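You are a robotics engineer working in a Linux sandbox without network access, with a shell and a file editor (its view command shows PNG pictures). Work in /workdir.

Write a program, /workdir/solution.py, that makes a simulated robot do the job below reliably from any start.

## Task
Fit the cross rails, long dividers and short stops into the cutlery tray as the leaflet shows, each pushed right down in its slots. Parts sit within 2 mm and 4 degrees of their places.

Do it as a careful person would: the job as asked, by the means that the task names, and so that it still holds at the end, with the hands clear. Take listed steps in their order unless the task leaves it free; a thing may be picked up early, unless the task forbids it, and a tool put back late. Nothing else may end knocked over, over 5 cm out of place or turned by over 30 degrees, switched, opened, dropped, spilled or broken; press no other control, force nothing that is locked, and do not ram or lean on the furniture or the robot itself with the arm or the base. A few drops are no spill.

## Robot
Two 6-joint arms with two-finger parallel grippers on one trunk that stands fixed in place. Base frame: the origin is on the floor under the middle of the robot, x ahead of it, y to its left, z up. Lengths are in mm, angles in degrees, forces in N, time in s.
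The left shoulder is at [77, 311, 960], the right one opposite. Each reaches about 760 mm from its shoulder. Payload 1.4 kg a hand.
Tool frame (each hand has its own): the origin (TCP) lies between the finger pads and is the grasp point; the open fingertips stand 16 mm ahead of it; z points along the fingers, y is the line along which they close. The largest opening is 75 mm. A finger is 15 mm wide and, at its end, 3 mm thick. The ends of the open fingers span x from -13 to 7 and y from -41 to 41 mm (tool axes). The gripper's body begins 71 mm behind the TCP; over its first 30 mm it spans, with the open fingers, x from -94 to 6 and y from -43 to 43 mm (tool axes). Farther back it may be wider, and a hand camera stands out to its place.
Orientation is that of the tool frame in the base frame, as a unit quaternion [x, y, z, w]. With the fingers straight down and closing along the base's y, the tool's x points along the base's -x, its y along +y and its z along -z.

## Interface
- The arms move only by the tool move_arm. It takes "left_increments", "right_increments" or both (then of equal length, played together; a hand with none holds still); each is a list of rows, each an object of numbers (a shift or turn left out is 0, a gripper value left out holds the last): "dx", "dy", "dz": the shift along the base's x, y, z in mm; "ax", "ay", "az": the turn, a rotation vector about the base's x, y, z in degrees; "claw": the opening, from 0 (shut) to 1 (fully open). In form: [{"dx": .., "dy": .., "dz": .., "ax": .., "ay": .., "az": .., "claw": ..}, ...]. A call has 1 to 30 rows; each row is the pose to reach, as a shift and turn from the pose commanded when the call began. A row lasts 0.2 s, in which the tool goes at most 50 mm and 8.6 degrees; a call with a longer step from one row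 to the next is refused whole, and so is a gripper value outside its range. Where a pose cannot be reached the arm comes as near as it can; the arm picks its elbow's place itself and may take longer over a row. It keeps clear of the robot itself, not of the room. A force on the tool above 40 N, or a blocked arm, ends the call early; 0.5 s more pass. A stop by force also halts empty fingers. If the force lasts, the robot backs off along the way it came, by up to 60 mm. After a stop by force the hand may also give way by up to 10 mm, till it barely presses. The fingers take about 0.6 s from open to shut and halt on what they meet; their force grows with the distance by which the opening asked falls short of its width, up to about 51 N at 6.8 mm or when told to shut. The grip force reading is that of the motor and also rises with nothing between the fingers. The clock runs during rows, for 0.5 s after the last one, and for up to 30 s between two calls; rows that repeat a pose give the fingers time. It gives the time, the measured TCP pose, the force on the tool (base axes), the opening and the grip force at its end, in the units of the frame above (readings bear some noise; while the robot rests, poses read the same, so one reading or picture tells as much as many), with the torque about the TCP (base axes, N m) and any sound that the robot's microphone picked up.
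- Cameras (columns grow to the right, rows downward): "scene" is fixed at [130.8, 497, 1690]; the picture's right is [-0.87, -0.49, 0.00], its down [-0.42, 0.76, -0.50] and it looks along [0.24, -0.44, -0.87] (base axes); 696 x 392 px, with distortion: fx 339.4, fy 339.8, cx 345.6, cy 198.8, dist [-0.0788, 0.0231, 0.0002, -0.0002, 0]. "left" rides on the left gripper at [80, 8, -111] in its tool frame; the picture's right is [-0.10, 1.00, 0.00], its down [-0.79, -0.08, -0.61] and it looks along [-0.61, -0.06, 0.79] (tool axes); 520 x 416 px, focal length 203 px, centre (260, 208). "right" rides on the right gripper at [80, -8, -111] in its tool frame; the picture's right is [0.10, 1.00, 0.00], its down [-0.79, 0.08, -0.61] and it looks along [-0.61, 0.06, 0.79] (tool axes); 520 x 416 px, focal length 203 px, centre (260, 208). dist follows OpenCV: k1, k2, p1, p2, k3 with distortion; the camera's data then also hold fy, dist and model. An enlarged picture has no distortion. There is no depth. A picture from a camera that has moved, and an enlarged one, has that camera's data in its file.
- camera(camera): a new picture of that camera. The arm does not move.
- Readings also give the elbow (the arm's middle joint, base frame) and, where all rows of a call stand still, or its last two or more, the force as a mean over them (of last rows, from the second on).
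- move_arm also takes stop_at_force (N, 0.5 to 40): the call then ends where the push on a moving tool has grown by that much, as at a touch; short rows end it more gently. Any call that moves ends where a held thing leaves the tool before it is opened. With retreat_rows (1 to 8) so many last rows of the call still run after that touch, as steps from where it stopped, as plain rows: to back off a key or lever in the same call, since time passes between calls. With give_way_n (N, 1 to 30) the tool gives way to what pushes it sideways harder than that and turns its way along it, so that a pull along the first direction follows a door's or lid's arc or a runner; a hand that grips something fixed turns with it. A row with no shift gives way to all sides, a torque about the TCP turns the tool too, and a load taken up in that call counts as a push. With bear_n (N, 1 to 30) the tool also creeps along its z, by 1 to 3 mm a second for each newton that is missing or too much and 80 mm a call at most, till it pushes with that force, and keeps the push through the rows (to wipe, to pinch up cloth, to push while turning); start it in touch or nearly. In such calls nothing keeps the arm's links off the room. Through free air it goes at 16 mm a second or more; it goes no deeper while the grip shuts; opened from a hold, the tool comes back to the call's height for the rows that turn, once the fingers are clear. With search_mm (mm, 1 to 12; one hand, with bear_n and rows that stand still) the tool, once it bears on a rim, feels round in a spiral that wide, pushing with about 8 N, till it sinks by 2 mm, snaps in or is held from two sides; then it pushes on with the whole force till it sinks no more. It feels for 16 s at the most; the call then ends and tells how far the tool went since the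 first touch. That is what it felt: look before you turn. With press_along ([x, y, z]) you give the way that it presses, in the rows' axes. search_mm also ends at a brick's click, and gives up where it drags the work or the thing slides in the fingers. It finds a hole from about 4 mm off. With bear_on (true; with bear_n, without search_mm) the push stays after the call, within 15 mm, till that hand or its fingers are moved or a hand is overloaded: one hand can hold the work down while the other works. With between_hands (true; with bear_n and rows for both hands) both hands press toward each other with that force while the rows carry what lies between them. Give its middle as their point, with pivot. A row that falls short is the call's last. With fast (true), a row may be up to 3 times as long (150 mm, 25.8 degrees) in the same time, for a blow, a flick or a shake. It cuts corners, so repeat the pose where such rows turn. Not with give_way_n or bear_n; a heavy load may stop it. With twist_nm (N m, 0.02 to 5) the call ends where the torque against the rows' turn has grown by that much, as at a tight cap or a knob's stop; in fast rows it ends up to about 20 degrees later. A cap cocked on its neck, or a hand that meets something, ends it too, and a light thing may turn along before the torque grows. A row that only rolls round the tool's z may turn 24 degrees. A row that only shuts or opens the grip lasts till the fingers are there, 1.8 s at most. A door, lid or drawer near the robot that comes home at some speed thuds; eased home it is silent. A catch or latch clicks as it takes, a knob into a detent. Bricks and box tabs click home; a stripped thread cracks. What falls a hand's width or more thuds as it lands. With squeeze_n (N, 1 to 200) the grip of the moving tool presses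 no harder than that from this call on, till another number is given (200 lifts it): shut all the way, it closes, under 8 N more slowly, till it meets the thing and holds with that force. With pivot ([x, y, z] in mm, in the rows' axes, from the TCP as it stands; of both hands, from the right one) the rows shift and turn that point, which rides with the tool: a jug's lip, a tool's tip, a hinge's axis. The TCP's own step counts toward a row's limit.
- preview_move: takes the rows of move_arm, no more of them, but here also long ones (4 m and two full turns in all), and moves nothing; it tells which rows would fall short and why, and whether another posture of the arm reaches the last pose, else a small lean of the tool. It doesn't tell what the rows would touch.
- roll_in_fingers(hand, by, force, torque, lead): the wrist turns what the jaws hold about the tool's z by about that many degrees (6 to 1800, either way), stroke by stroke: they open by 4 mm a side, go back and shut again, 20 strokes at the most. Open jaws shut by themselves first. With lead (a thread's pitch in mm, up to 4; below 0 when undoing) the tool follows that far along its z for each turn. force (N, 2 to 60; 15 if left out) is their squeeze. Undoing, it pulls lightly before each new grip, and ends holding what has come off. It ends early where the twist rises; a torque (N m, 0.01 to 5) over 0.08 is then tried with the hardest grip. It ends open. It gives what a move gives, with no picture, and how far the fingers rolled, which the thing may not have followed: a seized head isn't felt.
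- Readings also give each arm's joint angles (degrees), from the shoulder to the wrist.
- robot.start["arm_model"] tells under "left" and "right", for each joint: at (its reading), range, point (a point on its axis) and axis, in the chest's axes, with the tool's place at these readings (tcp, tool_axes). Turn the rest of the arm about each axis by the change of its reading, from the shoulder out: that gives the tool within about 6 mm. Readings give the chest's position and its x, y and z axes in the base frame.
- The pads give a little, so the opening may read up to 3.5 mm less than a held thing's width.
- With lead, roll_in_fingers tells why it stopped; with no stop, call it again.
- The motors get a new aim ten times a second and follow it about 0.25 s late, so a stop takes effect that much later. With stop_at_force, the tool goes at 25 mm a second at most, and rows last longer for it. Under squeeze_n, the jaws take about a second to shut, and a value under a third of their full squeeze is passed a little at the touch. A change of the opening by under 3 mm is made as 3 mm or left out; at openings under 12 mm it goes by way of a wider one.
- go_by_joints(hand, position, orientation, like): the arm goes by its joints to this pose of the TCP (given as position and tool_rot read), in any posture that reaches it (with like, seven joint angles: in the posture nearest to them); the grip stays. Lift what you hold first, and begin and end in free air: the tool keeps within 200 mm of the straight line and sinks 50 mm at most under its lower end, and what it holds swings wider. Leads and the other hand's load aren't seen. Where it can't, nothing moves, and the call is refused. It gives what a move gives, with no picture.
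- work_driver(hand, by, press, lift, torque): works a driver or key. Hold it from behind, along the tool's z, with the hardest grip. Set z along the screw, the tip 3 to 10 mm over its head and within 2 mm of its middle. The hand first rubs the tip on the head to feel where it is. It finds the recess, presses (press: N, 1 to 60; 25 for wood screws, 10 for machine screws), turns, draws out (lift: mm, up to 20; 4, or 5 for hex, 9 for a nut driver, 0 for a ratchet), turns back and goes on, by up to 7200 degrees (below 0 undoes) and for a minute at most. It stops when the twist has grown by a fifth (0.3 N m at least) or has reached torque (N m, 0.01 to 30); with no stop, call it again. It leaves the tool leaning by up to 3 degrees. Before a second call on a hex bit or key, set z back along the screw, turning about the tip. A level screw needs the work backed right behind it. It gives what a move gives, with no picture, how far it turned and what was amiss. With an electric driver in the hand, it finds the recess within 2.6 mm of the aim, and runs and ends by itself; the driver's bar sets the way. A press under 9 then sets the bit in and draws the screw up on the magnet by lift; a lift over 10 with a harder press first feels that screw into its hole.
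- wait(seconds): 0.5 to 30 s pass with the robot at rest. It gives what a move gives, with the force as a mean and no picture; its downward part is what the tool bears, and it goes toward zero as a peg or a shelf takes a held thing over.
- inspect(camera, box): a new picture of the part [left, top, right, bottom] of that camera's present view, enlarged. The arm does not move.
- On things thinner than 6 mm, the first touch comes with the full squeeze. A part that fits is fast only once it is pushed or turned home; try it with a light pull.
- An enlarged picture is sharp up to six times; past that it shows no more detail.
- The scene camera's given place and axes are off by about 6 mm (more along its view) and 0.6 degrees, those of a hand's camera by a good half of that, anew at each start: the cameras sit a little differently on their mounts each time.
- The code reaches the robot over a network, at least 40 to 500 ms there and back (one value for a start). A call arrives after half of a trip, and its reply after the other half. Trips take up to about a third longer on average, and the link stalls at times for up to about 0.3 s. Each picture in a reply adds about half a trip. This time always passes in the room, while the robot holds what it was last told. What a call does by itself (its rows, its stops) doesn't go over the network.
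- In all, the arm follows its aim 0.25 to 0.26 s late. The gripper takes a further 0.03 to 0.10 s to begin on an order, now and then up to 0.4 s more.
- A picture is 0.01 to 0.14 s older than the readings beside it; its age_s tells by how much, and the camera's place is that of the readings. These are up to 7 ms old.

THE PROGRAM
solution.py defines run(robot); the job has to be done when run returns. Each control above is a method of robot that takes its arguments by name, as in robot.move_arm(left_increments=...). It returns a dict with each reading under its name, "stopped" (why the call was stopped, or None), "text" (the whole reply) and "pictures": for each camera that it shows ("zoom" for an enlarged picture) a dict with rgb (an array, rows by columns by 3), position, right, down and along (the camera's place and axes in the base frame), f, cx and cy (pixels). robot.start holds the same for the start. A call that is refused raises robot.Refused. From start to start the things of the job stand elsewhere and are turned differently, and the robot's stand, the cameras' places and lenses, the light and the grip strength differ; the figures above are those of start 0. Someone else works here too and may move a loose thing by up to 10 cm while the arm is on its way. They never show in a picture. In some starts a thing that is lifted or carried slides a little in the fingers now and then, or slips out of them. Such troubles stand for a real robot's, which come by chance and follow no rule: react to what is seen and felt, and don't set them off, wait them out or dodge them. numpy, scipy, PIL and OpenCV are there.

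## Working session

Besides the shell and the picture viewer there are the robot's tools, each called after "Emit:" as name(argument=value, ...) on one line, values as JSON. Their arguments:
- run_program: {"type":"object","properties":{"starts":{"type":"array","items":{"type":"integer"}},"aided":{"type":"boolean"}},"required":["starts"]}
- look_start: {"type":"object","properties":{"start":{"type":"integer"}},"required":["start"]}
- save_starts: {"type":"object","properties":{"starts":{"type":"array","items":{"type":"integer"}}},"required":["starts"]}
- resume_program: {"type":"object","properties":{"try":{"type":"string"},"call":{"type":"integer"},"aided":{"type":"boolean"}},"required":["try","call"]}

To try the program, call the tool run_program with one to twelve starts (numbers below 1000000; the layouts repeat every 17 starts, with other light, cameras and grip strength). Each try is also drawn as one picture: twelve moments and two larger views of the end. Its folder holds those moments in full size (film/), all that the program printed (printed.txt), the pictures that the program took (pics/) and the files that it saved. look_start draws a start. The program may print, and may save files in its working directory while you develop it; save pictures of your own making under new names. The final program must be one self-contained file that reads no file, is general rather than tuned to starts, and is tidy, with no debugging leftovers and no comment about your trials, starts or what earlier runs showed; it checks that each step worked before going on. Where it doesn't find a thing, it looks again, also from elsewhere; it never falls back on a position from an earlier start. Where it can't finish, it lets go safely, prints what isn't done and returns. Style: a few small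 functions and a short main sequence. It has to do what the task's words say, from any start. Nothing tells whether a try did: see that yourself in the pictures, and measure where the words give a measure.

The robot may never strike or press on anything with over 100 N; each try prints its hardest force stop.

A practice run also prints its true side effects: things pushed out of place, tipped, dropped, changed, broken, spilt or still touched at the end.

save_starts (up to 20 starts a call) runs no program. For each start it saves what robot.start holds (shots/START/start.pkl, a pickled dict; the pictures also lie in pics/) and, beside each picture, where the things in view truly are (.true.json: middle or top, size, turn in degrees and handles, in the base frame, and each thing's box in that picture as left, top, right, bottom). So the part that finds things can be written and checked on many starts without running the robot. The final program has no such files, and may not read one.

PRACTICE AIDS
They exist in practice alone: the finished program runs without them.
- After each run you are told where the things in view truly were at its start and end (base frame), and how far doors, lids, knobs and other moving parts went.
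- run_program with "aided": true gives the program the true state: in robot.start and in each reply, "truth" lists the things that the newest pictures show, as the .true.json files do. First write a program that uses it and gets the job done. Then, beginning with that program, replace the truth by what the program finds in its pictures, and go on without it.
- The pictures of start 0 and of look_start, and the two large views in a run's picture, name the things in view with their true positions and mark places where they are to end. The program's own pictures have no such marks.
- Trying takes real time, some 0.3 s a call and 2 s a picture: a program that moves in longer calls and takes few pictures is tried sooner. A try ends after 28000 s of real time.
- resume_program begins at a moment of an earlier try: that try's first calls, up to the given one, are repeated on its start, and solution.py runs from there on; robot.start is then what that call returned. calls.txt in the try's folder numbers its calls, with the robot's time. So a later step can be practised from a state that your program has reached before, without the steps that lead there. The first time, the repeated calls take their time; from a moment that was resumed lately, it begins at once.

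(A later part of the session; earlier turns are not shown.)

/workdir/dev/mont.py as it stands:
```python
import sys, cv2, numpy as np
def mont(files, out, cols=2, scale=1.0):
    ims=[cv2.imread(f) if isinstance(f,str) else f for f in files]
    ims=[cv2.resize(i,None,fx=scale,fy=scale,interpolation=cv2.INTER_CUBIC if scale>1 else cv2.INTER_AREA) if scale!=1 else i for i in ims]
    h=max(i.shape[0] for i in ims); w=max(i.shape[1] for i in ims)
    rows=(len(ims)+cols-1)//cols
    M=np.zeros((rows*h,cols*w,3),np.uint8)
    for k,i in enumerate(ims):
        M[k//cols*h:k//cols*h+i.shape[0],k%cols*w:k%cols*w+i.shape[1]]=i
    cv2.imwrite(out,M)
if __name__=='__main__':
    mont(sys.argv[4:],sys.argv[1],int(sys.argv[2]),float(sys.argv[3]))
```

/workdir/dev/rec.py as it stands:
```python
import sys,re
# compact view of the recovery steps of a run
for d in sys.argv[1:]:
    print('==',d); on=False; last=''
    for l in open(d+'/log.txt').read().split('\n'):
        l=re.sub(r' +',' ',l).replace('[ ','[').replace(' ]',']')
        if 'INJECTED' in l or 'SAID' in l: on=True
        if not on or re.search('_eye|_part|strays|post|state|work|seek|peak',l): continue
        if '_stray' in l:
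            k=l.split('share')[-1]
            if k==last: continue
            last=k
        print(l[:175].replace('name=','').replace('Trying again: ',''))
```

Emit:
run_program(starts=[100,101,102,103,104,105,106,115], aided=true)

```text
start 100: the program ran to its end; ended at 623 s after 415 calls; force stops 0; side effects: none; picture: runs/023_start100/film.png
truly, at the start (base frame, mm): cutlery tray middle [445.0, 35.0, 768.0], turned -90.0 degrees; cross rail middle [445.0, -120.0, 756.0], turned 0.0 degrees; cross rail middle [445.0, -160.0, 756.0], turned 0.0 degrees; long divider middle [445.0, -200.0, 770.0], turned -90.0 degrees; long divider middle [445.0, -240.0, 770.0], turned -90.0 degrees; long divider middle [554.0, -301.0, 765.0], turned -88.0 degrees; short stop middle [363.0, 207.0, 770.0], turned -90.0 degrees; short stop middle [418.0, 207.0, 770.0], turned -90.0 degrees; short stop middle [473.0, 207.0, 770.0], turned -90.0 degrees; short stop middle [528.0, 207.0, 770.0], turned -90.0 degrees; brown mailer right inner wall middle [395.0, 334.0, 741.0], turned to 0.0 degrees (shut 90.0, open 0.0); brown mailer right wall top middle [395.0, 367.0, 741.0], turned to 0.0 degrees (shut 90.0, open 0.0); brown mailer right front ear middle [309.0, 410.0, 741.0], turned to -0.0 degrees (shut 90.0, open 0.0); brown mailer right outer wall middle [395.0, 401.0, 741.0], turned to -0.0 degrees (shut 90.0, open 0.0); brown mailer right back ear middle [481.0, 410.0, 741.0], turned to 0.0 degrees (shut 90.0, open 0.0); brown mailer front wall middle [308.0, 520.0, 741.0], turned to 0.0 degrees (shut 90.0, open 0.0)
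truly, at the end (base frame, mm): cutlery tray middle [445.0, 35.0, 768.0], turned -90.0 degrees; cross rail middle [435.0, 35.0, 757.0], turned 90.0 degrees; cross rail middle [355.0, 35.0, 757.0], turned 90.0 degrees; long divider middle [444.0, 87.0, 771.0], turned -90.0 degrees; long divider middle [444.0, 35.0, 771.0], turned -90.0 degrees; long divider middle [445.0, -16.0, 771.0], turned -90.0 degrees; short stop middle [495.0, -42.0, 771.0], turned -90.0 degrees; short stop middle [539.0, 10.0, 771.0], turned -89.0 degrees; short stop middle [494.0, 61.0, 771.0], turned -89.0 degrees; short stop middle [540.0, 112.0, 771.0], turned -90.0 degrees; brown mailer right front ear middle [309.0, 410.0, 741.0], turned to -0.0 degrees (shut 90.0, open 0.0); brown mailer front wall middle [308.0, 520.0, 741.0], turned to 0.0 degrees (shut 90.0, open 0.0); brown mailer right outer wall middle [395.0, 401.0, 741.0], turned to -0.0 degrees (shut 90.0, open 0.0); brown mailer right wall top middle [395.0, 367.0, 741.0], turned to 0.0 degrees (shut 90.0, open 0.0); brown mailer right inner wall middle [395.0, 334.0, 741.0], turned to 0.0 degrees (shut 90.0, open 0.0); brown mailer middle [395.0, 520.0, 741.0], turned -90.0 degrees
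truly, parts that move: brown mailer right inner wall turns from 90 (shut) to 0 (open) degrees: 0 at the start, 0 to 0 on the way, 0 at the end; brown mailer right wall top turns from 90 (shut) to 0 (open) degrees: 0 at the start, 0 to 0 on the way, 0 at the end; brown mailer right front ear turns from 90 (shut) to 0 (open) degrees: -0 at the start, -0 to -0 on the way, -0 at the end; brown mailer right outer wall turns from 90 (shut) to 0 (open) degrees: -0 at the start, -0 to -0 on the way, -0 at the end; brown mailer right back ear turns from 90 (shut) to 0 (open) degrees: 0 at the start, 0 to 0 on the way, 0 at the end; brown mailer front wall turns from 90 (shut) to 0 (open) degrees: 0 at the start, 0 to 0 on the way, 0 at the end; brown mailer right lid wing turns from 90 (shut) to 0 (open) degrees: 0 at the start, 0 to 0 on the way, 0 at the end
[415] All nine parts are seated.

start 101: the program ran to its end; ended at 777 s after 424 calls; force stops 0; side effects: none; picture: runs/023_start101/film.png
truly, at the start (base frame, mm): cutlery tray middle [445.0, 35.0, 768.0], turned -90.0 degrees; cross rail middle [496.0, -96.0, 751.0], turned -1.0 degrees; cross rail middle [445.0, -160.0, 756.0], turned 0.0 degrees; long divider middle [445.0, -200.0, 770.0], turned -90.0 degrees; long divider middle [445.0, -240.0, 770.0], turned -90.0 degrees; long divider middle [445.0, -280.0, 770.0], turned -90.0 degrees; short stop middle [363.0, 207.0, 770.0], turned -90.0 degrees; short stop middle [418.0, 207.0, 770.0], turned -90.0 degrees; short stop middle [473.0, 207.0, 770.0], turned -90.0 degrees; short stop middle [528.0, 207.0, 770.0], turned -90.0 degrees; brown mailer right inner wall middle [395.0, 334.0, 741.0], turned to 0.0 degrees (shut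 90.0, open 0.0); brown mailer right wall top middle [395.0, 367.0, 741.0], turned to 0.0 degrees (shut 90.0, open 0.0); brown mailer right front ear middle [309.0, 410.0, 741.0], turned to -0.0 degrees (shut 90.0, open 0.0); brown mailer right outer wall middle [395.0, 401.0, 741.0], turned to -0.0 degrees (shut 90.0, open 0.0); brown mailer right back ear middle [481.0, 410.0, 741.0], turned to 0.0 degrees (shut 90.0, open 0.0); brown mailer front wall middle [308.0, 520.0, 741.0], turned to 0.0 degrees (shut 90.0, open 0.0)
truly, at the end (base frame, mm): cutlery tray middle [445.0, 35.0, 768.0], turned -90.0 degrees; cross rail middle [435.0, 35.0, 757.0], turned 90.0 degrees; cross rail middle [355.0, 35.0, 757.0], turned 90.0 degrees; long divider middle [444.0, 87.0, 771.0], turned -90.0 degrees; long divider middle [444.0, 35.0, 771.0], turned -90.0 degrees; long divider middle [445.0, -16.0, 771.0], turned -90.0 degrees; short stop middle [495.0, -43.0, 772.0], turned -90.0 degrees; short stop middle [494.0, 61.0, 771.0], turned -90.0 degrees; short stop middle [540.0, 113.0, 771.0], turned -90.0 degrees; short stop middle [539.0, 10.0, 772.0], turned -90.0 degrees; brown mailer right front ear middle [309.0, 410.0, 741.0], turned to -0.0 degrees (shut 90.0, open 0.0); brown mailer front wall middle [308.0, 520.0, 741.0], turned to 0.0 degrees (shut 90.0, open 0.0); brown mailer right outer wall middle [395.0, 401.0, 741.0], turned to -0.0 degrees (shut 90.0, open 0.0); brown mailer right wall top middle [395.0, 367.0, 741.0], turned to 0.0 degrees (shut 90.0, open 0.0); brown mailer middle [395.0, 520.0, 741.0], turned -90.0 degrees; brown mailer right inner wall middle [395.0, 334.0, 741.0], turned to 0.0 degrees (shut 90.0, open 0.0)
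truly, parts that move: brown mailer right inner wall turns from 90 (shut) to 0 (open) degrees: 0 at the start, 0 to 0 on the way, 0 at the end; brown mailer right wall top turns from 90 (shut) to 0 (open) degrees: 0 at the start, 0 to 0 on the way, 0 at the end; brown mailer right front ear turns from 90 (shut) to 0 (open) degrees: -0 at the start, -0 to -0 on the way, -0 at the end; brown mailer right outer wall turns from 90 (shut) to 0 (open) degrees: -0 at the start, -0 to -0 on the way, -0 at the end; brown mailer right back ear turns from 90 (shut) to 0 (open) degrees: 0 at the start, 0 to 0 on the way, 0 at the end; brown mailer front wall turns from 90 (shut) to 0 (open) degrees: 0 at the start, 0 to 0 on the way, 0 at the end; brown mailer right lid wing turns from 90 (shut) to 0 (open) degrees: 0 at the start, 0 to 0 on the way, 0 at the end; brown mailer back wall turns from 90 (shut) to 0 (open) degrees: -0 at the start, -0 to -0 on the way, -0 at the end
[424] All nine parts are seated.

start 102: the program ran to its end; ended at 811 s after 481 calls; force stops 0; side effects: none; picture: runs/023_start102/film.png
truly, at the start (base frame, mm): cutlery tray middle [545.0, 35.0, 768.0], turned -90.0 degrees; cross rail middle [545.0, -120.0, 756.0], turned 0.0 degrees; cross rail middle [545.0, -160.0, 756.0], turned 0.0 degrees; long divider middle [545.0, -200.0, 770.0], turned -90.0 degrees; long divider middle [545.0, -240.0, 770.0], turned -90.0 degrees; long divider middle [545.0, -280.0, 770.0], turned -90.0 degrees; short stop middle [463.0, 207.0, 770.0], turned -90.0 degrees; short stop middle [518.0, 207.0, 770.0], turned -90.0 degrees; short stop middle [573.0, 207.0, 770.0], turned -90.0 degrees; short stop middle [628.0, 207.0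, 770.0], turned -90.0 degrees; brown mailer front wall middle [408.0, 520.0, 741.0], turned to 0.0 degrees (shut 90.0, open 0.0); brown mailer right front ear middle [409.0, 410.0, 741.0], turned to -0.0 degrees (shut 90.0, open 0.0); brown mailer left front ear middle [409.0, 630.0, 741.0], turned to -0.0 degrees (shut 90.0, open 0.0); brown mailer middle [495.0, 520.0, 741.0], turned -90.0 degrees; brown mailer right outer wall middle [495.0, 401.0, 741.0], turned to -0.0 degrees (shut 90.0, open 0.0); brown mailer right wall top middle [495.0, 367.0, 741.0], turned to 0.0 degrees (shut 90.0, open 0.0)
truly, at the end (base frame, mm): cutlery tray middle [534.0, 38.0, 768.0], turned -89.0 degrees; cross rail middle [524.0, 38.0, 757.0], turned 91.0 degrees; cross rail middle [444.0, 37.0, 757.0], turned 91.0 degrees; long divider middle [534.0, 38.0, 771.0], turned -89.0 degrees; long divider middle [535.0, -14.0, 771.0], turned -89.0 degrees; long divider middle [533.0, 90.0, 771.0], turned -89.0 degrees; short stop middle [584.0, 65.0, 771.0], turned -90.0 degrees; short stop middle [629.0, 116.0, 771.0], turned -89.0 degrees; short stop middle [630.0, 13.0, 772.0], turned -89.0 degrees; short stop middle [586.0, -39.0, 771.0], turned -90.0 degrees; brown mailer front wall middle [408.0, 520.0, 741.0], turned to 0.0 degrees (shut 90.0, open 0.0); brown mailer right outer wall middle [495.0, 401.0, 741.0], turned to -0.0 degrees (shut 90.0, open 0.0); brown mailer middle [495.0, 520.0, 741.0], turned -90.0 degrees; brown mailer left front ear middle [409.0, 630.0, 741.0], turned to -0.0 degrees (shut 90.0, open 0.0); brown mailer left outer wall middle [495.0, 639.0, 741.0], turned to -0.0 degrees (shut 90.0, open 0.0); brown mailer back wall middle [582.0, 520.0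, 741.0], turned to -0.0 degrees (shut 90.0, open 0.0)
truly, parts that move: brown mailer front wall turns from 90 (shut) to 0 (open) degrees: 0 at the start, 0 to 0 on the way, 0 at the end; brown mailer right front ear turns from 90 (shut) to 0 (open) degrees: -0 at the start, -0 to -0 on the way, -0 at the end; brown mailer left front ear turns from 90 (shut) to 0 (open) degrees: -0 at the start, -0 to -0 on the way, -0 at the end; brown mailer right outer wall turns from 90 (shut) to 0 (open) degrees: -0 at the start, -0 to -0 on the way, -0 at the end; brown mailer right wall top turns from 90 (shut) to 0 (open) degrees: 0 at the start, 0 to 0 on the way, 0 at the end; brown mailer right inner wall turns from 90 (shut) to 0 (open) degrees: 0 at the start, 0 to 0 on the way, 0 at the end; brown mailer right back ear turns from 90 (shut) to 0 (open) degrees: 0 at the start, 0 to 0 on the way, 0 at the end; brown mailer right lid wing turns from 90 (shut) to 0 (open) degrees: 0 at the start, 0 to 0 on the way, 0 at the end
[481] All nine parts are seated.

start 103: the program ran to its end; ended at 720 s after 435 calls; force stops 0; side effects: none; picture: runs/023_start103/film.png
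truly, at the start (base frame, mm): cutlery tray middle [345.0, -165.0, 768.0], turned -90.0 degrees; cross rail middle [345.0, -320.0, 756.0], turned 0.0 degrees; cross rail middle [345.0, -360.0, 756.0], turned 0.0 degrees; long divider middle [345.0, -400.0, 770.0], turned -90.0 degrees; long divider middle [345.0, -440.0, 770.0], turned -90.0 degrees; long divider middle [385.0, -504.0, 765.0], turned -89.0 degrees; short stop middle [263.0, 7.0, 770.0], turned -90.0 degrees; short stop middle [318.0, 7.0, 770.0], turned -90.0 degrees; short stop middle [373.0, 7.0, 770.0], turned -90.0 degrees; short stop middle [428.0, 7.0, 770.0], turned -90.0 degrees; brown mailer right inner wall middle [295.0, 134.0, 741.0], turned to 0.0 degrees (shut 90.0, open 0.0); brown mailer right wall top middle [295.0, 167.0, 741.0], turned to 0.0 degrees (shut 90.0, open 0.0); brown mailer right outer wall middle [295.0, 201.0, 741.0], turned to -0.0 degrees (shut 90.0, open 0.0); brown mailer right front ear middle [209.0, 210.0, 741.0], turned to -0.0 degrees (shut 90.0, open 0.0); brown mailer right back ear middle [381.0, 210.0, 741.0], turned to 0.0 degrees (shut 90.0, open 0.0); brown mailer right lid wing middle [468.0, 220.0, 741.0], turned to 0.0 degrees (shut 90.0, open 0.0)
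truly, at the end (base frame, mm): cutlery tray middle [345.0, -165.0, 768.0], turned -90.0 degrees; cross rail middle [334.0, -165.0, 757.0], turned 90.0 degrees; cross rail middle [254.0, -165.0, 757.0], turned 90.0 degrees; long divider middle [344.0, -113.0, 771.0], turned -90.0 degrees; long divider middle [344.0, -165.0, 771.0], turned -90.0 degrees; long divider middle [345.0, -216.0, 771.0], turned -90.0 degrees; short stop middle [395.0, -242.0, 772.0], turned -90.0 degrees; short stop middle [439.0, -88.0, 771.0], turned -90.0 degrees; short stop middle [394.0, -140.0, 771.0], turned -90.0 degrees; short stop middle [439.0, -190.0, 772.0], turned -90.0 degrees; brown mailer left outer wall middle [295.0, 439.0, 741.0], turned to -0.0 degrees (shut 90.0, open 0.0); brown mailer left front ear middle [209.0, 430.0, 741.0], turned to -0.0 degrees (shut 90.0, open 0.0); brown mailer left wall top middle [295.0, 473.0, 741.0], turned to 0.0 degrees (shut 90.0, open 0.0); brown mailer left inner wall middle [295.0, 506.0, 741.0], turned to 0.0 degrees (shut 90.0, open 0.0); brown mailer middle [295.0, 320.0, 741.0], turned -90.0 degrees; brown mailer front wall middle [208.0, 320.0, 741.0], turned to 0.0 degrees (shut 90.0, open 0.0)
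truly, parts that move: brown mailer right inner wall turns from 90 (shut) to 0 (open) degrees: 0 at the start, 0 to 0 on the way, 0 at the end; brown mailer right wall top turns from 90 (shut) to 0 (open) degrees: 0 at the start, 0 to 0 on the way, 0 at the end; brown mailer right outer wall turns from 90 (shut) to 0 (open) degrees: -0 at the start, -0 to -0 on the way, -0 at the end; brown mailer right front ear turns from 90 (shut) to 0 (open) degrees: -0 at the start, -0 to -0 on the way, -0 at the end; brown mailer right back ear turns from 90 (shut) to 0 (open) degrees: 0 at the start, 0 to 0 on the way, 0 at the end; brown mailer right lid wing turns from 90 (shut) to 0 (open) degrees: 0 at the start, 0 to 0 on the way, 0 at the end; brown mailer back wall turns from 90 (shut) to 0 (open) degrees: -0 at the start, -0 to -0 on the way, -0 at the end; brown mailer left outer wall turns from 90 (shut) to 0 (open) degrees: -0 at the start, -0 to -0 on the way, -0 at the end
[435] All nine parts are seated.

start 104: the program ran to its end; ended at 740 s after 408 calls; force stops 0; side effects: none; picture: runs/023_start104/film.png
truly, at the start (base frame, mm): cutlery tray middle [445.0, 35.0, 768.0], turned -90.0 degrees; cross rail middle [445.0, -120.0, 756.0], turned 0.0 degrees; cross rail middle [445.0, -160.0, 756.0], turned 0.0 degrees; long divider middle [445.0, -200.0, 770.0], turned -90.0 degrees; long divider middle [445.0, -240.0, 770.0], turned -90.0 degrees; long divider middle [450.0, -307.0, 765.0], turned -91.0 degrees; short stop middle [363.0, 207.0, 770.0], turned -90.0 degrees; short stop middle [418.0, 207.0, 770.0], turned -90.0 degrees; short stop middle [473.0, 207.0, 770.0], turned -90.0 degrees; short stop middle [528.0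, 207.0, 770.0], turned -90.0 degrees; brown mailer front wall middle [308.0, 520.0, 741.0], turned to 0.0 degrees (shut 90.0, open 0.0); brown mailer right front ear middle [309.0, 410.0, 741.0], turned to -0.0 degrees (shut 90.0, open 0.0); brown mailer middle [395.0, 520.0, 741.0], turned -90.0 degrees; brown mailer right outer wall middle [395.0, 401.0, 741.0], turned to -0.0 degrees (shut 90.0, open 0.0); brown mailer right wall top middle [395.0, 367.0, 741.0], turned to 0.0 degrees (shut 90.0, open 0.0); brown mailer left front ear middle [309.0, 630.0, 741.0], turned to -0.0 degrees (shut 90.0, open 0.0)
truly, at the end (base frame, mm): cutlery tray middle [445.0, 35.0, 768.0], turned -90.0 degrees; cross rail middle [355.0, 35.0, 757.0], turned 90.0 degrees; cross rail middle [435.0, 35.0, 757.0], turned 90.0 degrees; long divider middle [444.0, 87.0, 771.0], turned -90.0 degrees; long divider middle [445.0, 35.0, 771.0], turned -90.0 degrees; long divider middle [445.0, -17.0, 771.0], turned -90.0 degrees; short stop middle [495.0, -43.0, 772.0], turned -90.0 degrees; short stop middle [494.0, 61.0, 771.0], turned -90.0 degrees; short stop middle [540.0, 113.0, 771.0], turned -90.0 degrees; short stop middle [540.0, 10.0, 771.0], turned -89.0 degrees; brown mailer right lid wing middle [568.0, 420.0, 741.0], turned to 0.0 degrees (shut 90.0, open 0.0); brown mailer lid middle [568.0, 520.0, 741.0], turned to -0.0 degrees (shut 90.0, open 0.0)
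truly, parts that move: brown mailer front wall turns from 90 (shut) to 0 (open) degrees: 0 at the start, 0 to 0 on the way, 0 at the end; brown mailer right front ear turns from 90 (shut) to 0 (open) degrees: -0 at the start, -0 to -0 on the way, -0 at the end; brown mailer right outer wall turns from 90 (shut) to 0 (open) degrees: -0 at the start, -0 to -0 on the way, -0 at the end; brown mailer right wall top turns from 90 (shut) to 0 (open) degrees: 0 at the start, 0 to 0 on the way, 0 at the end; brown mailer left front ear turns from 90 (shut) to 0 (open) degrees: -0 at the start, -0 to -0 on the way, -0 at the end; brown mailer right inner wall turns from 90 (shut) to 0 (open) degrees: 0 at the start, 0 to 0 on the way, 0 at the end; brown mailer right back ear turns from 90 (shut) to 0 (open) degrees: 0 at the start, 0 to 0 on the way, 0 at the end; brown mailer right lid wing turns from 90 (shut) to 0 (open) degrees: 0 at the start, 0 to 0 on the way, 0 at the end
[408] All nine parts are seated.

start 105: the program ran to its end; ended at 810 s after 533 calls; force stops 0; side effects: none; picture: runs/023_start105/film.png
truly, at the start (base frame, mm): cutlery tray middle [445.0, 35.0, 768.0], turned -90.0 degrees; cross rail middle [445.0, -120.0, 756.0], turned 0.0 degrees; cross rail middle [445.0, -160.0, 756.0], turned 0.0 degrees; long divider middle [445.0, -200.0, 770.0], turned -90.0 degrees; long divider middle [445.0, -240.0, 770.0], turned -90.0 degrees; long divider middle [443.0, -303.0, 765.0], turned -93.0 degrees; short stop middle [363.0, 207.0, 770.0], turned -90.0 degrees; short stop middle [418.0, 207.0, 770.0], turned -90.0 degrees; short stop middle [473.0, 207.0, 770.0], turned -90.0 degrees; short stop middle [528.0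, 207.0, 770.0], turned -90.0 degrees; brown mailer right inner wall middle [395.0, 334.0, 741.0], turned to 0.0 degrees (shut 90.0, open 0.0); brown mailer right wall top middle [395.0, 367.0, 741.0], turned to 0.0 degrees (shut 90.0, open 0.0); brown mailer right front ear middle [309.0, 410.0, 741.0], turned to -0.0 degrees (shut 90.0, open 0.0); brown mailer right outer wall middle [395.0, 401.0, 741.0], turned to -0.0 degrees (shut 90.0, open 0.0); brown mailer right back ear middle [481.0, 410.0, 741.0], turned to 0.0 degrees (shut 90.0, open 0.0)
truly, at the end (base frame, mm): cutlery tray middle [445.0, 35.0, 768.0], turned -90.0 degrees; cross rail middle [355.0, 35.0, 757.0], turned -90.0 degrees; cross rail middle [435.0, 35.0, 757.0], turned 90.0 degrees; long divider middle [445.0, -16.0, 771.0], turned -90.0 degrees; long divider middle [444.0, 86.0, 771.0], turned -90.0 degrees; long divider middle [444.0, 35.0, 771.0], turned -90.0 degrees; short stop middle [495.0, -43.0, 771.0], turned -90.0 degrees; short stop middle [541.0, 9.0, 772.0], turned -89.0 degrees; short stop middle [494.0, 61.0, 772.0], turned -90.0 degrees; short stop middle [540.0, 113.0, 771.0], turned -90.0 degrees; brown mailer right inner wall middle [395.0, 334.0, 741.0], turned to 0.0 degrees (shut 90.0, open 0.0); brown mailer right lid wing middle [568.0, 420.0, 741.0], turned to 0.0 degrees (shut 90.0, open 0.0)
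truly, parts that move: brown mailer right inner wall turns from 90 (shut) to 0 (open) degrees: 0 at the start, 0 to 0 on the way, 0 at the end; brown mailer right wall top turns from 90 (shut) to 0 (open) degrees: 0 at the start, 0 to 0 on the way, 0 at the end; brown mailer right front ear turns from 90 (shut) to 0 (open) degrees: -0 at the start, -0 to -0 on the way, -0 at the end; brown mailer right outer wall turns from 90 (shut) to 0 (open) degrees: -0 at the start, -0 to -0 on the way, -0 at the end; brown mailer right back ear turns from 90 (shut) to 0 (open) degrees: 0 at the start, 0 to 0 on the way, 0 at the end; brown mailer front wall turns from 90 (shut) to 0 (open) degrees: 0 at the start, 0 to 0 on the way, 0 at the end; brown mailer right lid wing turns from 90 (shut) to 0 (open) degrees: 0 at the start, 0 to 0 on the way, 0 at the end; brown mailer back wall turns from 90 (shut) to 0 (open) degrees: -0 at the start, -0 to -0 on the way, -0 at the end
[37] Trying again: a cross rail slipped out of the fingers.
[533] All nine parts are seated.

start 106: the program ran to its end; ended at 937 s after 583 calls; force stops 0; side effects: none; picture: runs/023_start106/film.png
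truly, at the start (base frame, mm): cutlery tray middle [545.0, 35.0, 768.0], turned -90.0 degrees; cross rail middle [545.0, -120.0, 756.0], turned 0.0 degrees; cross rail middle [545.0, -160.0, 756.0], turned 0.0 degrees; long divider middle [545.0, -200.0, 770.0], turned -90.0 degrees; long divider middle [545.0, -240.0, 770.0], turned -90.0 degrees; long divider middle [514.0, -312.0, 765.0], turned -92.0 degrees; short stop middle [463.0, 207.0, 770.0], turned -90.0 degrees; short stop middle [518.0, 207.0, 770.0], turned -90.0 degrees; short stop middle [573.0, 207.0, 770.0], turned -90.0 degrees; short stop middle [628.0, 207.0, 770.0], turned -90.0 degrees; brown mailer front wall middle [408.0, 520.0, 741.0], turned to 0.0 degrees (shut 90.0, open 0.0); brown mailer right front ear middle [409.0, 410.0, 741.0], turned to -0.0 degrees (shut 90.0, open 0.0); brown mailer left front ear middle [409.0, 630.0, 741.0], turned to -0.0 degrees (shut 90.0, open 0.0); brown mailer middle [495.0, 520.0, 741.0], turned -90.0 degrees; brown mailer right outer wall middle [495.0, 401.0, 741.0], turned to -0.0 degrees (shut 90.0, open 0.0); brown mailer right wall top middle [495.0, 367.0, 741.0], turned to 0.0 degrees (shut 90.0, open 0.0)
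truly, at the end (base frame, mm): cutlery tray middle [537.0, 34.0, 768.0], turned -90.0 degrees; cross rail middle [527.0, 34.0, 757.0], turned 90.0 degrees; cross rail middle [447.0, 35.0, 757.0], turned 90.0 degrees; long divider middle [538.0, 86.0, 771.0], turned -90.0 degrees; long divider middle [537.0, 34.0, 771.0], turned -90.0 degrees; long divider middle [537.0, -17.0, 771.0], turned -90.0 degrees; short stop middle [633.0, 8.0, 772.0], turned -90.0 degrees; short stop middle [633.0, 111.0, 771.0], turned -91.0 degrees; short stop middle [587.0, -43.0, 771.0], turned -91.0 degrees; short stop middle [587.0, 59.0, 771.0], turned -91.0 degrees; brown mailer right outer wall middle [495.0, 401.0, 741.0], turned to -0.0 degrees (shut 90.0, open 0.0); brown mailer right wall top middle [495.0, 367.0, 741.0], turned to 0.0 degrees (shut 90.0, open 0.0); brown mailer right inner wall middle [495.0, 334.0, 741.0], turned to 0.0 degrees (shut 90.0, open 0.0); brown mailer right back ear middle [581.0, 410.0, 741.0], turned to 0.0 degrees (shut 90.0, open 0.0)
truly, parts that move: brown mailer front wall turns from 90 (shut) to 0 (open) degrees: 0 at the start, 0 to 0 on the way, 0 at the end; brown mailer right front ear turns from 90 (shut) to 0 (open) degrees: -0 at the start, -0 to -0 on the way, -0 at the end; brown mailer left front ear turns from 90 (shut) to 0 (open) degrees: -0 at the start, -0 to -0 on the way, -0 at the end; brown mailer right outer wall turns from 90 (shut) to 0 (open) degrees: -0 at the start, -0 to -0 on the way, -0 at the end; brown mailer right wall top turns from 90 (shut) to 0 (open) degrees: 0 at the start, 0 to 0 on the way, 0 at the end; brown mailer right inner wall turns from 90 (shut) to 0 (open) degrees: 0 at the start, 0 to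 0 on the way, 0 at the end; brown mailer right back ear turns from 90 (shut) to 0 (open) degrees: 0 at the start, 0 to 0 on the way, 0 at the end; brown mailer right lid wing turns from 90 (shut) to 0 (open) degrees: 0 at the start, 0 to 0 on the way, 0 at the end
[256] Trying again: a long divider does not go into its slots.
[583] All nine parts are seated.

start 115: the program ran to its end; ended at 965 s after 548 calls; force stops 0; side effects: none; picture: runs/023_start115/film.png
truly, at the start (base frame, mm): cutlery tray middle [396.0, 163.0, 768.0], turned -45.0 degrees; cross rail middle [506.0, 53.0, 756.0], turned 45.0 degrees; cross rail middle [534.0, 25.0, 756.0], turned 45.0 degrees; long divider middle [562.0, -4.0, 770.0], turned -45.0 degrees; long divider middle [590.0, -32.0, 770.0], turned -45.0 degrees; long divider middle [619.0, -60.0, 770.0], turned -45.0 degrees; short stop middle [216.0, 226.0, 770.0], turned -45.0 degrees; short stop middle [255.0, 265.0, 770.0], turned -45.0 degrees; short stop middle [294.0, 304.0, 770.0], turned -45.0 degrees; short stop middle [333.0, 343.0, 770.0], turned -45.0 degrees; brown mailer right inner wall middle [149.0, 339.0, 741.0], turned to 0.0 degrees (shut 90.0, open 0.0); brown mailer right wall top middle [126.0, 362.0, 741.0], turned to 0.0 degrees (shut 90.0, open 0.0); brown mailer right outer wall middle [102.0, 386.0, 741.0], turned to -0.0 degrees (shut 90.0, open 0.0); brown mailer right back ear middle [156.0, 453.0, 741.0], turned to 0.0 degrees (shut 90.0, open 0.0); cutlery tray leaflet middle [620.0, 380.0, 873.0], turned -30.0 degrees; brown mailer right lid wing middle [210.0, 522.0, 741.0], turned to 0.0 degrees (shut 90.0, open 0.0)
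truly, at the end (base frame, mm): cutlery tray middle [396.0, 163.0, 768.0], turned -45.0 degrees; cross rail middle [389.0, 156.0, 757.0], turned 135.0 degrees; cross rail middle [332.0, 99.0, 757.0], turned 135.0 degrees; long divider middle [396.0, 163.0, 771.0], turned -45.0 degrees; long divider middle [432.0, 127.0, 771.0], turned -45.0 degrees; long divider middle [360.0, 199.0, 771.0], turned -45.0 degrees; short stop middle [413.0, 216.0, 772.0], turned -44.0 degrees; short stop middle [481.0, 212.0, 771.0], turned -45.0 degrees; short stop middle [485.0, 144.0, 771.0], turned -45.0 degrees; short stop middle [408.0, 284.0, 771.0], turned -45.0 degrees; brown mailer right lid wing middle [210.0, 522.0, 741.0], turned to 0.0 degrees (shut 90.0, open 0.0); brown mailer right back ear middle [156.0, 453.0, 741.0], turned to 0.0 degrees (shut 90.0, open 0.0); brown mailer right inner wall middle [149.0, 339.0, 741.0], turned to 0.0 degrees (shut 90.0, open 0.0); brown mailer right wall top middle [126.0, 362.0, 741.0], turned to 0.0 degrees (shut 90.0, open 0.0); brown mailer right outer wall middle [102.0, 386.0, 741.0], turned to -0.0 degrees (shut 90.0, open 0.0); brown mailer lid middle [140.0, 592.0, 741.0], turned to -0.0 degrees (shut 90.0, open 0.0)
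truly, parts that move: brown mailer right inner wall turns from 90 (shut) to 0 (open) degrees: 0 at the start, 0 to 0 on the way, 0 at the end; brown mailer right wall top turns from 90 (shut) to 0 (open) degrees: 0 at the start, 0 to 0 on the way, 0 at the end; brown mailer right outer wall turns from 90 (shut) to 0 (open) degrees: -0 at the start, -0 to -0 on the way, -0 at the end; brown mailer right back ear turns from 90 (shut) to 0 (open) degrees: 0 at the start, 0 to 0 on the way, 0 at the end; brown mailer right lid wing turns from 90 (shut) to 0 (open) degrees: 0 at the start, 0 to 0 on the way, 0 at the end; brown mailer lid turns from 90 (shut) to 0 (open) degrees: -0 at the start, -0 to -0 on the way, -0 at the end; brown mailer right front ear turns from 90 (shut) to 0 (open) degrees: -0 at the start, -0 to -0 on the way, -0 at the end; brown mailer back wall turns from 90 (shut) to 0 (open) degrees: -0 at the start, -0 to -0 on the way, -0 at the end
[304] Trying again: the hand does not get to a short stop.
[326] Trying again: a short stop is not where it was.
[351] Trying again: the hand does not get to a short stop.
[372] Trying again: a short stop is not where it was.
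[548] All nine parts are seated.
```

```bash
cd /workdir; python3 dev/rec.py runs/023_start115 | head -30; grep -n "short stop" runs/023_start115/log.txt | head -12 | cut -c1-220; awk -F'[][]' '$2>=292 && $2<=304' runs/023_start115/log.txt | cut -c1-220
```

```text
== runs/023_start115
[304] SAID the hand does not get to a short stop.
[319] d361_stray.jpg share=0.95 at=[-74.2 189.6 -8.6 6.5 1.6 -87.8] err=[-5.9 16. -13.8 6. 0.]
[319] ===== short stop arm=left cost=16.23 seat=[50. 25.8] width=56.0 lean=0.0 giver=0
[326] SAID a short stop is not where it was.
[340] d431_stray.jpg share=0.91 at=[-76. 185.6 -4.5 6.3 1.1 -88.2] err=[-4.4 12. -9.6 5.8 0.]
[340] ===== short stop arm=left cost=18.0 seat=[50. 25.8] width=56.0 lean=0.0 giver=0
[347] NOTE None ["left hand out of reach, approached as far as the arm can: row 2 (row 2: the arm would meet the robot's body; short by 10.0 mm and 1.0 degrees)"]
[349] NOTE None ["left hand out of reach, approached as far as the arm can: row 2 (row 2: the arm would meet the robot's body; short by 10.0 mm and 1.0 degrees)"]
[350] NOTE None ["left hand out of reach, approached as far as the arm can: row 1 (row 1: the arm would meet the robot's body; short by 5.0 mm and 3.0 degrees)"]
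[351] NOTE None ["left hand out of reach, approached as far as the arm can: row 1 (row 1: the arm would meet the robot's body; short by 8.0 mm and 5.0 degrees)"]
[351] SAID the hand does not get to a short stop.
[366] d502_stray.jpg share=0.96 at=[-73.5 190.8 -9.6 6.6 1.7 -87.6] err=[-6.2 17.4 -14.7 6.2 0.]
[366] ===== short stop arm=left cost=24.94 seat=[95. -25.8] width=56.0 lean=25.0 giver=0
[372] SAID a short stop is not where it was.
[387] d572_stray.jpg share=0.93 at=[-78.3 181.1 1.2 6.8 1.4 -89.1] err=[-2.8 7. -3.9 6.3 0.]
[387] ===== short stop arm=left cost=25.03 seat=[50. 25.8] width=56.0 lean=0.0 giver=0
[402] shut miss=[0.5 1.1 0.8 -0.2 -0.1 -0.] w=55.4
[441] ===== short stop arm=left cost=0.44 seat=[95. -25.8] width=6.0 lean=0.0 giver=0
[452] shut miss=[-0.5 -0.2 -0.3 0.1 -0.2 -0.] w=5.1
[498] ===== short stop arm=left cost=1.25 seat=[50. -77.2] width=6.0 lean=10.0 giver=0
[507] shut miss=[-0. -0.5 -0.3 0.3 0.2 0.1] w=5.1
[548] SAID All nine parts are seated.

105:[27] found name=short stop share=0.87 views=2 at=[322.1 347.8 744.7  -0.1  -0.  138.1] err=[  0.1  -0.2  -0.3  -0.1  -0.1 178.8]
108:[27] found name=short stop share=0.8 views=2 at=[214.2 223.7 743.7  -0.   -0.1 -41.2] err=[-0.6  0.7 -1.3 -0.  -0.1 -0.4]
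111:[27] found name=short stop share=0.83 views=2 at=[286.1 306.4 745.2  -0.1  -0.1 138. ] err=[ -0.1   0.    0.2  -0.   -0.1 178.7]
114:[27] found name=short stop share=0.71 views=2 at=[250.  264.2 744.4  -0.    0.  -41. ] err=[ 0.1 -0.4 -0.7 -0.   0.  -0.3]
433:[242] ===== name=short stop arm=left cost=0.0 seat=[95.  77.2] width=6.0 lean=0.0 giver=0
498:[294] ===== name=short stop arm=left cost=6.0 seat=[50.  25.8] width=56.0 lean=0.0 giver=0
509:[304] SAID Trying again: the hand does not get to a short stop.
577:[319] ===== name=short stop arm=left cost=16.23 seat=[50.  25.8] width=56.0 lean=0.0 giver=0
583:[326] SAID Trying again: a short stop is not where it was.
651:[340] ===== name=short stop arm=left cost=18.0 seat=[50.  25.8] width=56.0 lean=0.0 giver=0
662:[351] SAID Trying again: the hand does not get to a short stop.
730:[366] ===== name=short stop arm=left cost=24.94 seat=[ 95.  -25.8] width=56.0 lean=25.0 giver=0
[293] d289_eye.jpg share=0.9 moved=[-0.   0.1 -0.1  0.1 -0.   0. ]
[294] d290_eye.jpg share=0.9 moved=[ 0.7 -0.4 -0.8 -0.1 -0.1 -0. ]
[294] d291_part.jpg share=0.68 moved=[-0.  -0.1  0.2  0.1  0.8  0. ]
[294] d292_part.jpg share=0.68 moved=[-0.  -0.1  0.2  0.1  0.8  0. ]
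[294] state x=-0.02 y=[-0.1 -0.1] h=[ 0.6 -0.2] home=0.68 err=[ 0.5 -1.1  0.2  0. ]
[294] ===== name=short stop arm=left cost=6.0 seat=[50.  25.8] width=56.0 lean=0.0 giver=0
[295] post tool=[305.4 249.  950.7] heading=-90.0 joints=[  9.3  -3.9 114.6  67.9  71.7 -80.5] cost=2.52 options=8
[297] d293_eye.jpg share=0.99 moved=[ 0.3  0.2 -0.8  0.4  0.1  0.1]
[299] d294_eye.jpg share=0.9 moved=[ 1.3 -0.4 -0.5  0.4 -0.4 -0.1]
[299] d295_part.jpg share=0.71 moved=[ 0.7 -2.8  0.4 -0.   0.2  0.5]
[299] d296_part.jpg share=0.71 moved=[ 0.7 -2.8  0.4 -0.   0.2  0.5]
[300] NOTE None ["left hand out of reach, approached as far as the arm can: row 2 (row 2: the arm would meet the robot's body; short by 3.0 mm and 0.0 degrees)"]
[301] d297_part.jpg share=0.51 moved=[-0.3  0.4 -0.1 -0.  -0.   0.1]
[302] NOTE None ["left hand out of reach, approached as far as the arm can: row 2 (row 2: the arm would meet the robot's body; short by 9.0 mm and 0.0 degrees)"]
[303] NOTE None ["left hand out of reach, approached as far as the arm can: row 1 (row 1: the arm would meet the robot's body; short by 5.0 mm and 1.0 degrees)"]
[304] NOTE None ["left hand out of reach, approached as far as the arm can: row 1 (row 1: the arm would meet the robot's body; short by 9.0 mm and 2.0 degrees)"]
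[304] SAID Trying again: the hand does not get to a short stop.
```

```bash
cd /workdir; cat dev/st.py; python3 dev/st.py runs/023_start106 185 300 | cut -c1-200
```

```text
import sys,re
# compact view of a run's states: st.py DIR [first part] [last part]
lines=open(sys.argv[1]+'/log.txt').read().split('\n')
a=int(sys.argv[2]) if len(sys.argv)>2 else 1; b=int(sys.argv[3]) if len(sys.argv)>3 else 99
k=0; share=''
for l in lines:
    l=re.sub(r' +',' ',l).replace('[ ','[').replace(' ]',']').replace('-0. ','0 ').replace('0. ','0 ')
    if '=====' in l: k+=1
    if not a<=k<=b: continue
    if '_part.jpg' in l: share=l.split('share=')[1].split()[0]; continue
    if '_eye.jpg' in l:
        if float(l.split('share=')[1].split()[0])<0.7: print(l[:90])
        continue
    if ' state ' in l: print(l.replace(' state',''),'s='+share)
    elif ' work ' in l:
        v=re.findall(r'\[([^\]]*)\]',l)[1:]
        o=v[0].split(); p=v[1].split()
        print('    -> z',o[2],'push',p[0],p[1],p[2],'shake',v[2])
    else: print(l[:170])
```

```bash
cd /workdir; python3 dev/st.py runs/023_start106 5 6 | cut -c1-190 | head -90; awk -F'[][]' '$2>=304 && $2<=319' runs/023_start115/log.txt | grep -v _part | cut -c1-220
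```

```text
[189] ===== name=long divider arm=right cost=3.75 seat=[0 -51.5] width=6.0 lean=30.0 giver=0
[199] shut miss=[-0.8 -0.4 -0.6 0.2 -0.2 -0.1] w=5.5
[202] post tool=[479.7 240.6 1028.3] heading=-75.0 joints=[-3.4 25. 66.8 75.2 46.6 -73.] cost=4.2 options=34
[205] x=13.46 y=[0.9 0.9] h=[68.1 69.3] F=[-2.6 -2.1 -0.4] slip=[-5.7 -0.2 8.2 0 -0.1 -0.1] err=[45.4 0.2 -1.3 0.] s=0.61
[210] x=1.49 y=[0.4 0.5] h=[53.9 54.] F=[0.3 0.4 -0.4] slip=[-5.5 -0.2 8.3 0 -0.1 -0.1] err=[45.5 0 -1.1 0.] s=0.65
    -> z 50 push 0 0 -3. shake 0 0 0
[214] x=-2.6 y=[-1.8 -0.8] h=[49.4 45.5] F=[0.3 -0.9 2.6] slip=[-5.6 -0.2 8.3 0 0 -0.1] err=[44.8 0.3 -1.6 1.] s=0.62
    -> z 47. push 1.5 0 -4. shake 0 1. 287.
[217] x=-3.54 y=[-2.4 -5.9] h=[48.4 33.6] F=[1.2 0.1 1.4] slip=[-5.2 0.1 8.5 0.2 0.6 -0.3] err=[44.8 -0.5 -4. 3.] s=0.58
[220] x=-3.7 y=[-2.5 -6.6] h=[76. 57.8] F=[0.6 0.2 -1.1] slip=[-5.7 -0.2 8.4 0 0.9 -0.1] err=[44.9 0.1 -4.1 4.] s=0.6
[226] x=2.53 y=[-0.2 1.2] h=[54.4 56.3] F=[1.8 1. -0.1] slip=[-5.6 -0.2 8.4 0 1. -0.1] err=[45.4 0.9 -0.7 0.] s=0.63
[233] x=1.24 y=[-0.4 -0.6] h=[54.4 55.1] F=[0.4 0 -0.9] slip=[-5.5 -0.2 8.4 0 0.9 -0.1] err=[45.2 0 -1.3 0.] s=0.62
    -> z 50 push 0 0 -3. shake 0 0 0
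[237] x=-2.44 y=[-2.2 -2.2] h=[49.4 44.5] F=[-1.1 -1.1 0.2] slip=[-5.6 -0.2 8.3 0 1. -0.1] err=[45. 0.5 -2.1 1.] s=0.61
    -> z 47. push 1.5 0 -4. shake 0 1. 287.
[240] x=-4.3 y=[-3.2 -4.3] h=[47.4 34.] F=[3.7 2.5 3.] slip=[-5. 0.1 8.7 0.1 1.4 -0.3] err=[44.9 -0.1 -4.4 4.] s=0.51
[243] x=-6.58 y=[-4.2 -5.8] h=[77.1 56.2] F=[-1.1 0.1 -0.4] slip=[-5.4 -0.2 8.4 0 2.4 -0.1] err=[45.2 -0.1 -4.4 4.] s=0.57
[248] x=1.88 y=[-0.1 -0.] h=[56. 57.7] F=[1.3 0.5 0.2] slip=[-5.4 -0.2 8.4 -0.1 2.4 -0.1] err=[45.7 0.5 -1.2 1.] s=0.61
    -> z 50 push 0 0 -3. shake 0 0 0
[252] x=-3.23 y=[-0.7 1.4] h=[49.4 45.5] F=[1.2 0.2 2.6] slip=[-5.4 -0.2 8.4 0 2.4 -0.1] err=[45.1 0.9 -1.6 1.] s=0.58
    -> z 47. push 1.5 0 -4. shake 0 1. 287.
[255] x=-5.2 y=[-2.7 -6.8] h=[47.4 33.2] F=[-1.3 -1.1 1.4] slip=[-4.8 0.1 8.8 0.2 2.9 -0.2] err=[45. 0 -3.7 4.] s=0.54
[256] SAID Trying again: a long divider does not go into its slots.
[278] strays scores=[8827. 8240.1 8154.3 7427.8 7183.1 7010.1 6937.2 6770 6287.9 5771.7]
[278] d296_stray.jpg share=0.42 at=[33.3 -458.1 69.5 -51. -0.3 -0.5] err=[61.2 -90.6 60.2 51. 0.]
[278] d297_stray.jpg share=0.42 at=[33.3 -458.1 69.5 -51. -0.3 -0.5] err=[61.2 -90.6 60.2 51. 0.]
[278] d298_stray.jpg share=0.42 at=[33.3 -458.1 69.5 -51. -0.3 -0.5] err=[61.2 -90.6 60.2 51. 0.]
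[283] d300_eye.jpg share=0.0 moved=[0 0 0 0 0 0.]
[284] seek share=0.0 moved=[0 0 0 0 0 -0.]
[284] d301_eye.jpg share=0.0 moved=[0 0 0 0 0 0.]
[288] strays scores=[4570.1 4520.5 4438.4 4288.7 4243.9 4168.1 4128.4 4108.9 4083.4 3992.4]
[288] d363_stray.jpg share=0.7 at=[-35.9 -357.6 4.1 -1.5 1.1 -2.4] err=[-7.4 -8.9 4.1 1.9 0.]
[288] d364_stray.jpg share=0.7 at=[-35.9 -357.6 4.1 -1.5 1.1 -2.4] err=[-7.4 -8.9 4.1 1.9 0.]
[288] d365_stray.jpg share=0.7 at=[-35.9 -357.6 4.1 -1.5 1.1 -2.4] err=[-7.4 -8.9 4.1 1.9 0.]
[288] ===== name=long divider arm=right cost=4.38 seat=[0 -51.5] width=6.0 lean=35.0 giver=0
[295] shut miss=[0.3 -0.1 0.1 0.2 0.1 -0.1] w=5.2
[298] post tool=[478.4 243.6 1027.4] heading=-75.0 joints=[-3.8 24.5 68.3 74.5 46.6 -73.6] cost=3.87 options=34
[300] x=3.16 y=[2.1 5.3] h=[73.5 60.7] F=[-0.3 -0.9 -0.5] slip=[-0.2 -0.2 3.1 0 2.9 -0.1] err=[0.3 0.2 -0.9 3.] s=0.85
[304] x=2.24 y=[-0.4 -0.6] h=[54.2 56.1] F=[0.5 0.7 -1.4] slip=[-0.2 -0.1 3.1 0 2.9 -0.2] err=[0.1 0.1 -0.8 1.] s=0.88
    -> z 50 push 0 0 -3. shake 0 0 0
[308] x=-2.81 y=[-1. -0.] h=[47.9 44.7] F=[1.5 0.9 2.] slip=[-0.1 -0.2 3. 0 2.9 -0.1] err=[0.5 0.1 -0.7 1.] s=0.86
    -> z 47. push 1.5 0 -4. shake 0 1. 287.
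[311] x=-1.98 y=[-0.2 -0.8] h=[39.1 29.1] F=[1.2 1.1 -0.4] slip=[-0.2 -0.2 3. 0 2.9 -0.2] err=[-0.1 0 -0.9 2.] s=0.88
    -> z 8.1 push 0 0 -3 shake 0 0 0
[314] x=-0.31 y=[0 -1.] h=[5. 1.5] F=[1.5 -0.9 0.3] slip=[-0.3 -0.3 2.8 0 3. -0.1] err=[1. -0.2 -0.7 1.] s=0.95
    -> z 0 push 0 0 -3 shake 0 0 0
[317] x=-0.29 y=[0.6 -0.9] h=[-0.1 -0.6] F=[2. 0.9 2.6] slip=[-0.3 -0.3 2.6 0 3.1 -0.1] err=[0.8 0.3 -1.4 0.] s=0.96
    -> z 0 push 0 0 -8 shake 0 0 0
[323] x=-0.13 y=[0 0.] h=[-0.1 -0.1] home=0.92 err=[0.9 0.5 -0.1 0.] s=0.92
[324] post tool=[538.1 142.7 907.9] heading=-90.0 joints=[8.2 49. 55. 66.2 46.2 -77.7] cost=2.64 options=42
[333] tray held w=9.9 miss=[0.4 0.7 0.1 0.2 0.1 0.1]
[339] post tool=[498. 140.9 907.9] heading=-90.0 joints=[9.4 37.8 75.2 56.2 45.7 -75.9] cost=2.76 options=46
[341] tray slid tray=[503.4 32.9 740 0 0 -1.5]
[304] NOTE None ["left hand out of reach, approached as far as the arm can: row 1 (row 1: the arm would meet the robot's body; short by 9.0 mm and 2.0 degrees)"]
[304] SAID Trying again: the hand does not get to a short stop.
[312] d298_eye.jpg share=0.96 moved=[ 0.9 -3.8 -0.1 -0.4 -0.5 -0.3]
[315] d299_eye.jpg share=0.96 moved=[ 0.9 -3.7 -0.3 -0.5 -0.5 -0.3]
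[318] d300_eye.jpg share=0.95 moved=[ 0.5 -3.9 -0.5 -0.5 -0.5 -0.3]
[319] strays scores=[2115.  2091.6 2051.1 2024.  2002.1 1943.  1826.5 1772.3 1691.3 1621.7]
[319] d361_stray.jpg share=0.95 at=[-74.2 189.6  -8.6   6.5   1.6 -87.8] err=[ -5.9  16.  -13.8   6.    0. ]
[319] d362_stray.jpg share=0.95 at=[-74.2 189.6  -8.6   6.5   1.6 -87.8] err=[ -5.9  16.  -13.8   6.    0. ]
[319] d363_stray.jpg share=0.95 at=[-74.2 189.6  -8.6   6.5   1.6 -87.8] err=[ -5.9  16.  -13.8   6.    0. ]
[319] ===== name=short stop arm=left cost=16.23 seat=[50.  25.8] width=56.0 lean=0.0 giver=0
```

```bash
cd /workdir; grep "found name=long" runs/023_start106/log.txt | cut -c1-200; awk -F'[][]' '$2>=189 && $2<=205' runs/023_start106/log.txt | cut -c1-160;  awk -F'[][]' '$2>=256 && $2<=295' runs/023_start106/log.txt | grep "_eye\|seek" | cut -c1-160; python3 dev/mont.py /tmp/m.png 3 0.62 runs/023_start106/d29[678]_stray.jpg runs/023_start106/d36[345]_stray.jpg
```

```text
[26] found name=long divider share=0.8 views=2 at=[ 530.1 -209.7  743.8   -0.     0.    -2.2] err=[ 1.4 -0.8 -1.2 -0.   0.  -0.1]
[26] found name=long divider share=0.74 views=2 at=[ 529.7 -209.8  743.8    0.     0.1  177.7] err=[  1.1  -0.8  -1.2   0.    0.1 179.9]
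[26] found name=long divider share=0.77 views=2 at=[ 530.8 -249.9  743.2    0.1    0.1   -2.3] err=[ 3.7 -0.9 -1.8  0.1  0.1 -0.1]
[26] found name=long divider share=0.75 views=2 at=[ 528.8 -249.9  743.1    0.2   -0.3  177.6] err=[  1.7  -1.   -1.9   0.2  -0.3 179.7]
[26] found name=long divider share=0.82 views=1 at=[ 537.  -324.6  743.1   -0.1    0.    -4.1] err=[43.8 -1.8  3.1 -0.1  0.   0.1]
[26] found name=long divider share=0.76 views=1 at=[ 536.1 -324.7  742.5    0.1    0.2  176. ] err=[  42.9   -1.9    2.5   -0.1   -0.3 -179.8]
[189] d168_eye.jpg share=0.91 moved=[-1.2  0.8 -0.9 -0.1  0.2  0.2]
[189] d169_part.jpg share=0.86 moved=[ 0.1  0.2 -0.2 -0.2  0.  -0. ]
[189] d170_part.jpg share=0.86 moved=[ 0.1  0.2 -0.2 -0.2  0.  -0. ]
[189] state x=0.12 y=[0.2 0.1] h=[-0.2 -0.2] home=0.86 err=[ 0.1  0.2 -0.2  0. ]
[189] ===== name=long divider arm=right cost=3.75 seat=[  0.  -51.5] width=6.0 lean=30.0 giver=0
[191] d171_eye.jpg share=0.85 moved=[-3.7  0.8  0.1  1.  -0.1  0.5]
[191] d172_part.jpg share=0.8 moved=[-11.6  -2.7   3.2  -0.1   0.    0.3]
[193] d173_part.jpg share=0.73 moved=[ 0.  -0.3  0.2  0.  -0.   0.6]
[199] shut miss=[-0.8 -0.4 -0.6  0.2 -0.2 -0.1] w=5.5
[202] post tool=[ 479.7  240.6 1028.3] heading=-75.0 joints=[ -3.4  25.   66.8  75.2  46.6 -73. ] cost=4.2 options=34
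[204] d174_eye.jpg share=0.91 moved=[ 3.3  1.  -1.7 -0.5  0.4 -0.4]
[205] d175_eye.jpg share=0.91 moved=[ 3.9  5.4 -0.2  0.2 -0.2  0.3]
[205] d176_part.jpg share=0.61 moved=[-4.8 -0.2  8.8  0.   0.1 -0.1]
[205] d177_part.jpg share=0.61 moved=[-4.8 -0.2  8.8  0.   0.1 -0.1]
[205] state x=13.46 y=[0.9 0.9] h=[68.1 69.3] F=[-2.6 -2.1 -0.4] slip=[-5.7 -0.2  8.2  0.  -0.1 -0.1] err=[45.4  0.2 -1.3  0. ]
[259] d232_eye.jpg share=0.95 moved=[-1.8  3.9 -1.2  0.9 -0.2  0.4]
[271] d233_eye.jpg share=0.92 moved=[ 5.5  7.3  2.4  0.4 -0.   0.7]
[274] d234_eye.jpg share=0.84 moved=[ 4.7  7.7 -3.   1.1  0.1  0.3]
[277] d235_eye.jpg share=0.91 moved=[-8.6  6.2  4.3  0.3 -0.8 -0. ]
[280] d299_eye.jpg share=0.83 moved=[ 5.2  9.2 -1.4  0.8  0.1  0.4]
[283] d300_eye.jpg share=0.0 moved=[ 0.  0.  0. -0. -0.  0.]
[284] seek share=0.0 moved=[ 0. -0.  0.  0.  0. -0.]
[284] d301_eye.jpg share=0.0 moved=[ 0.  0.  0. -0. -0.  0.]
[287] d302_eye.jpg share=0.82 moved=[-10.9   2.6   3.4   0.6  -0.4   0.1]
[290] d366_eye.jpg share=0.88 moved=[-2.5  1.9 -0.6  0.9 -0.2  0.5]
```

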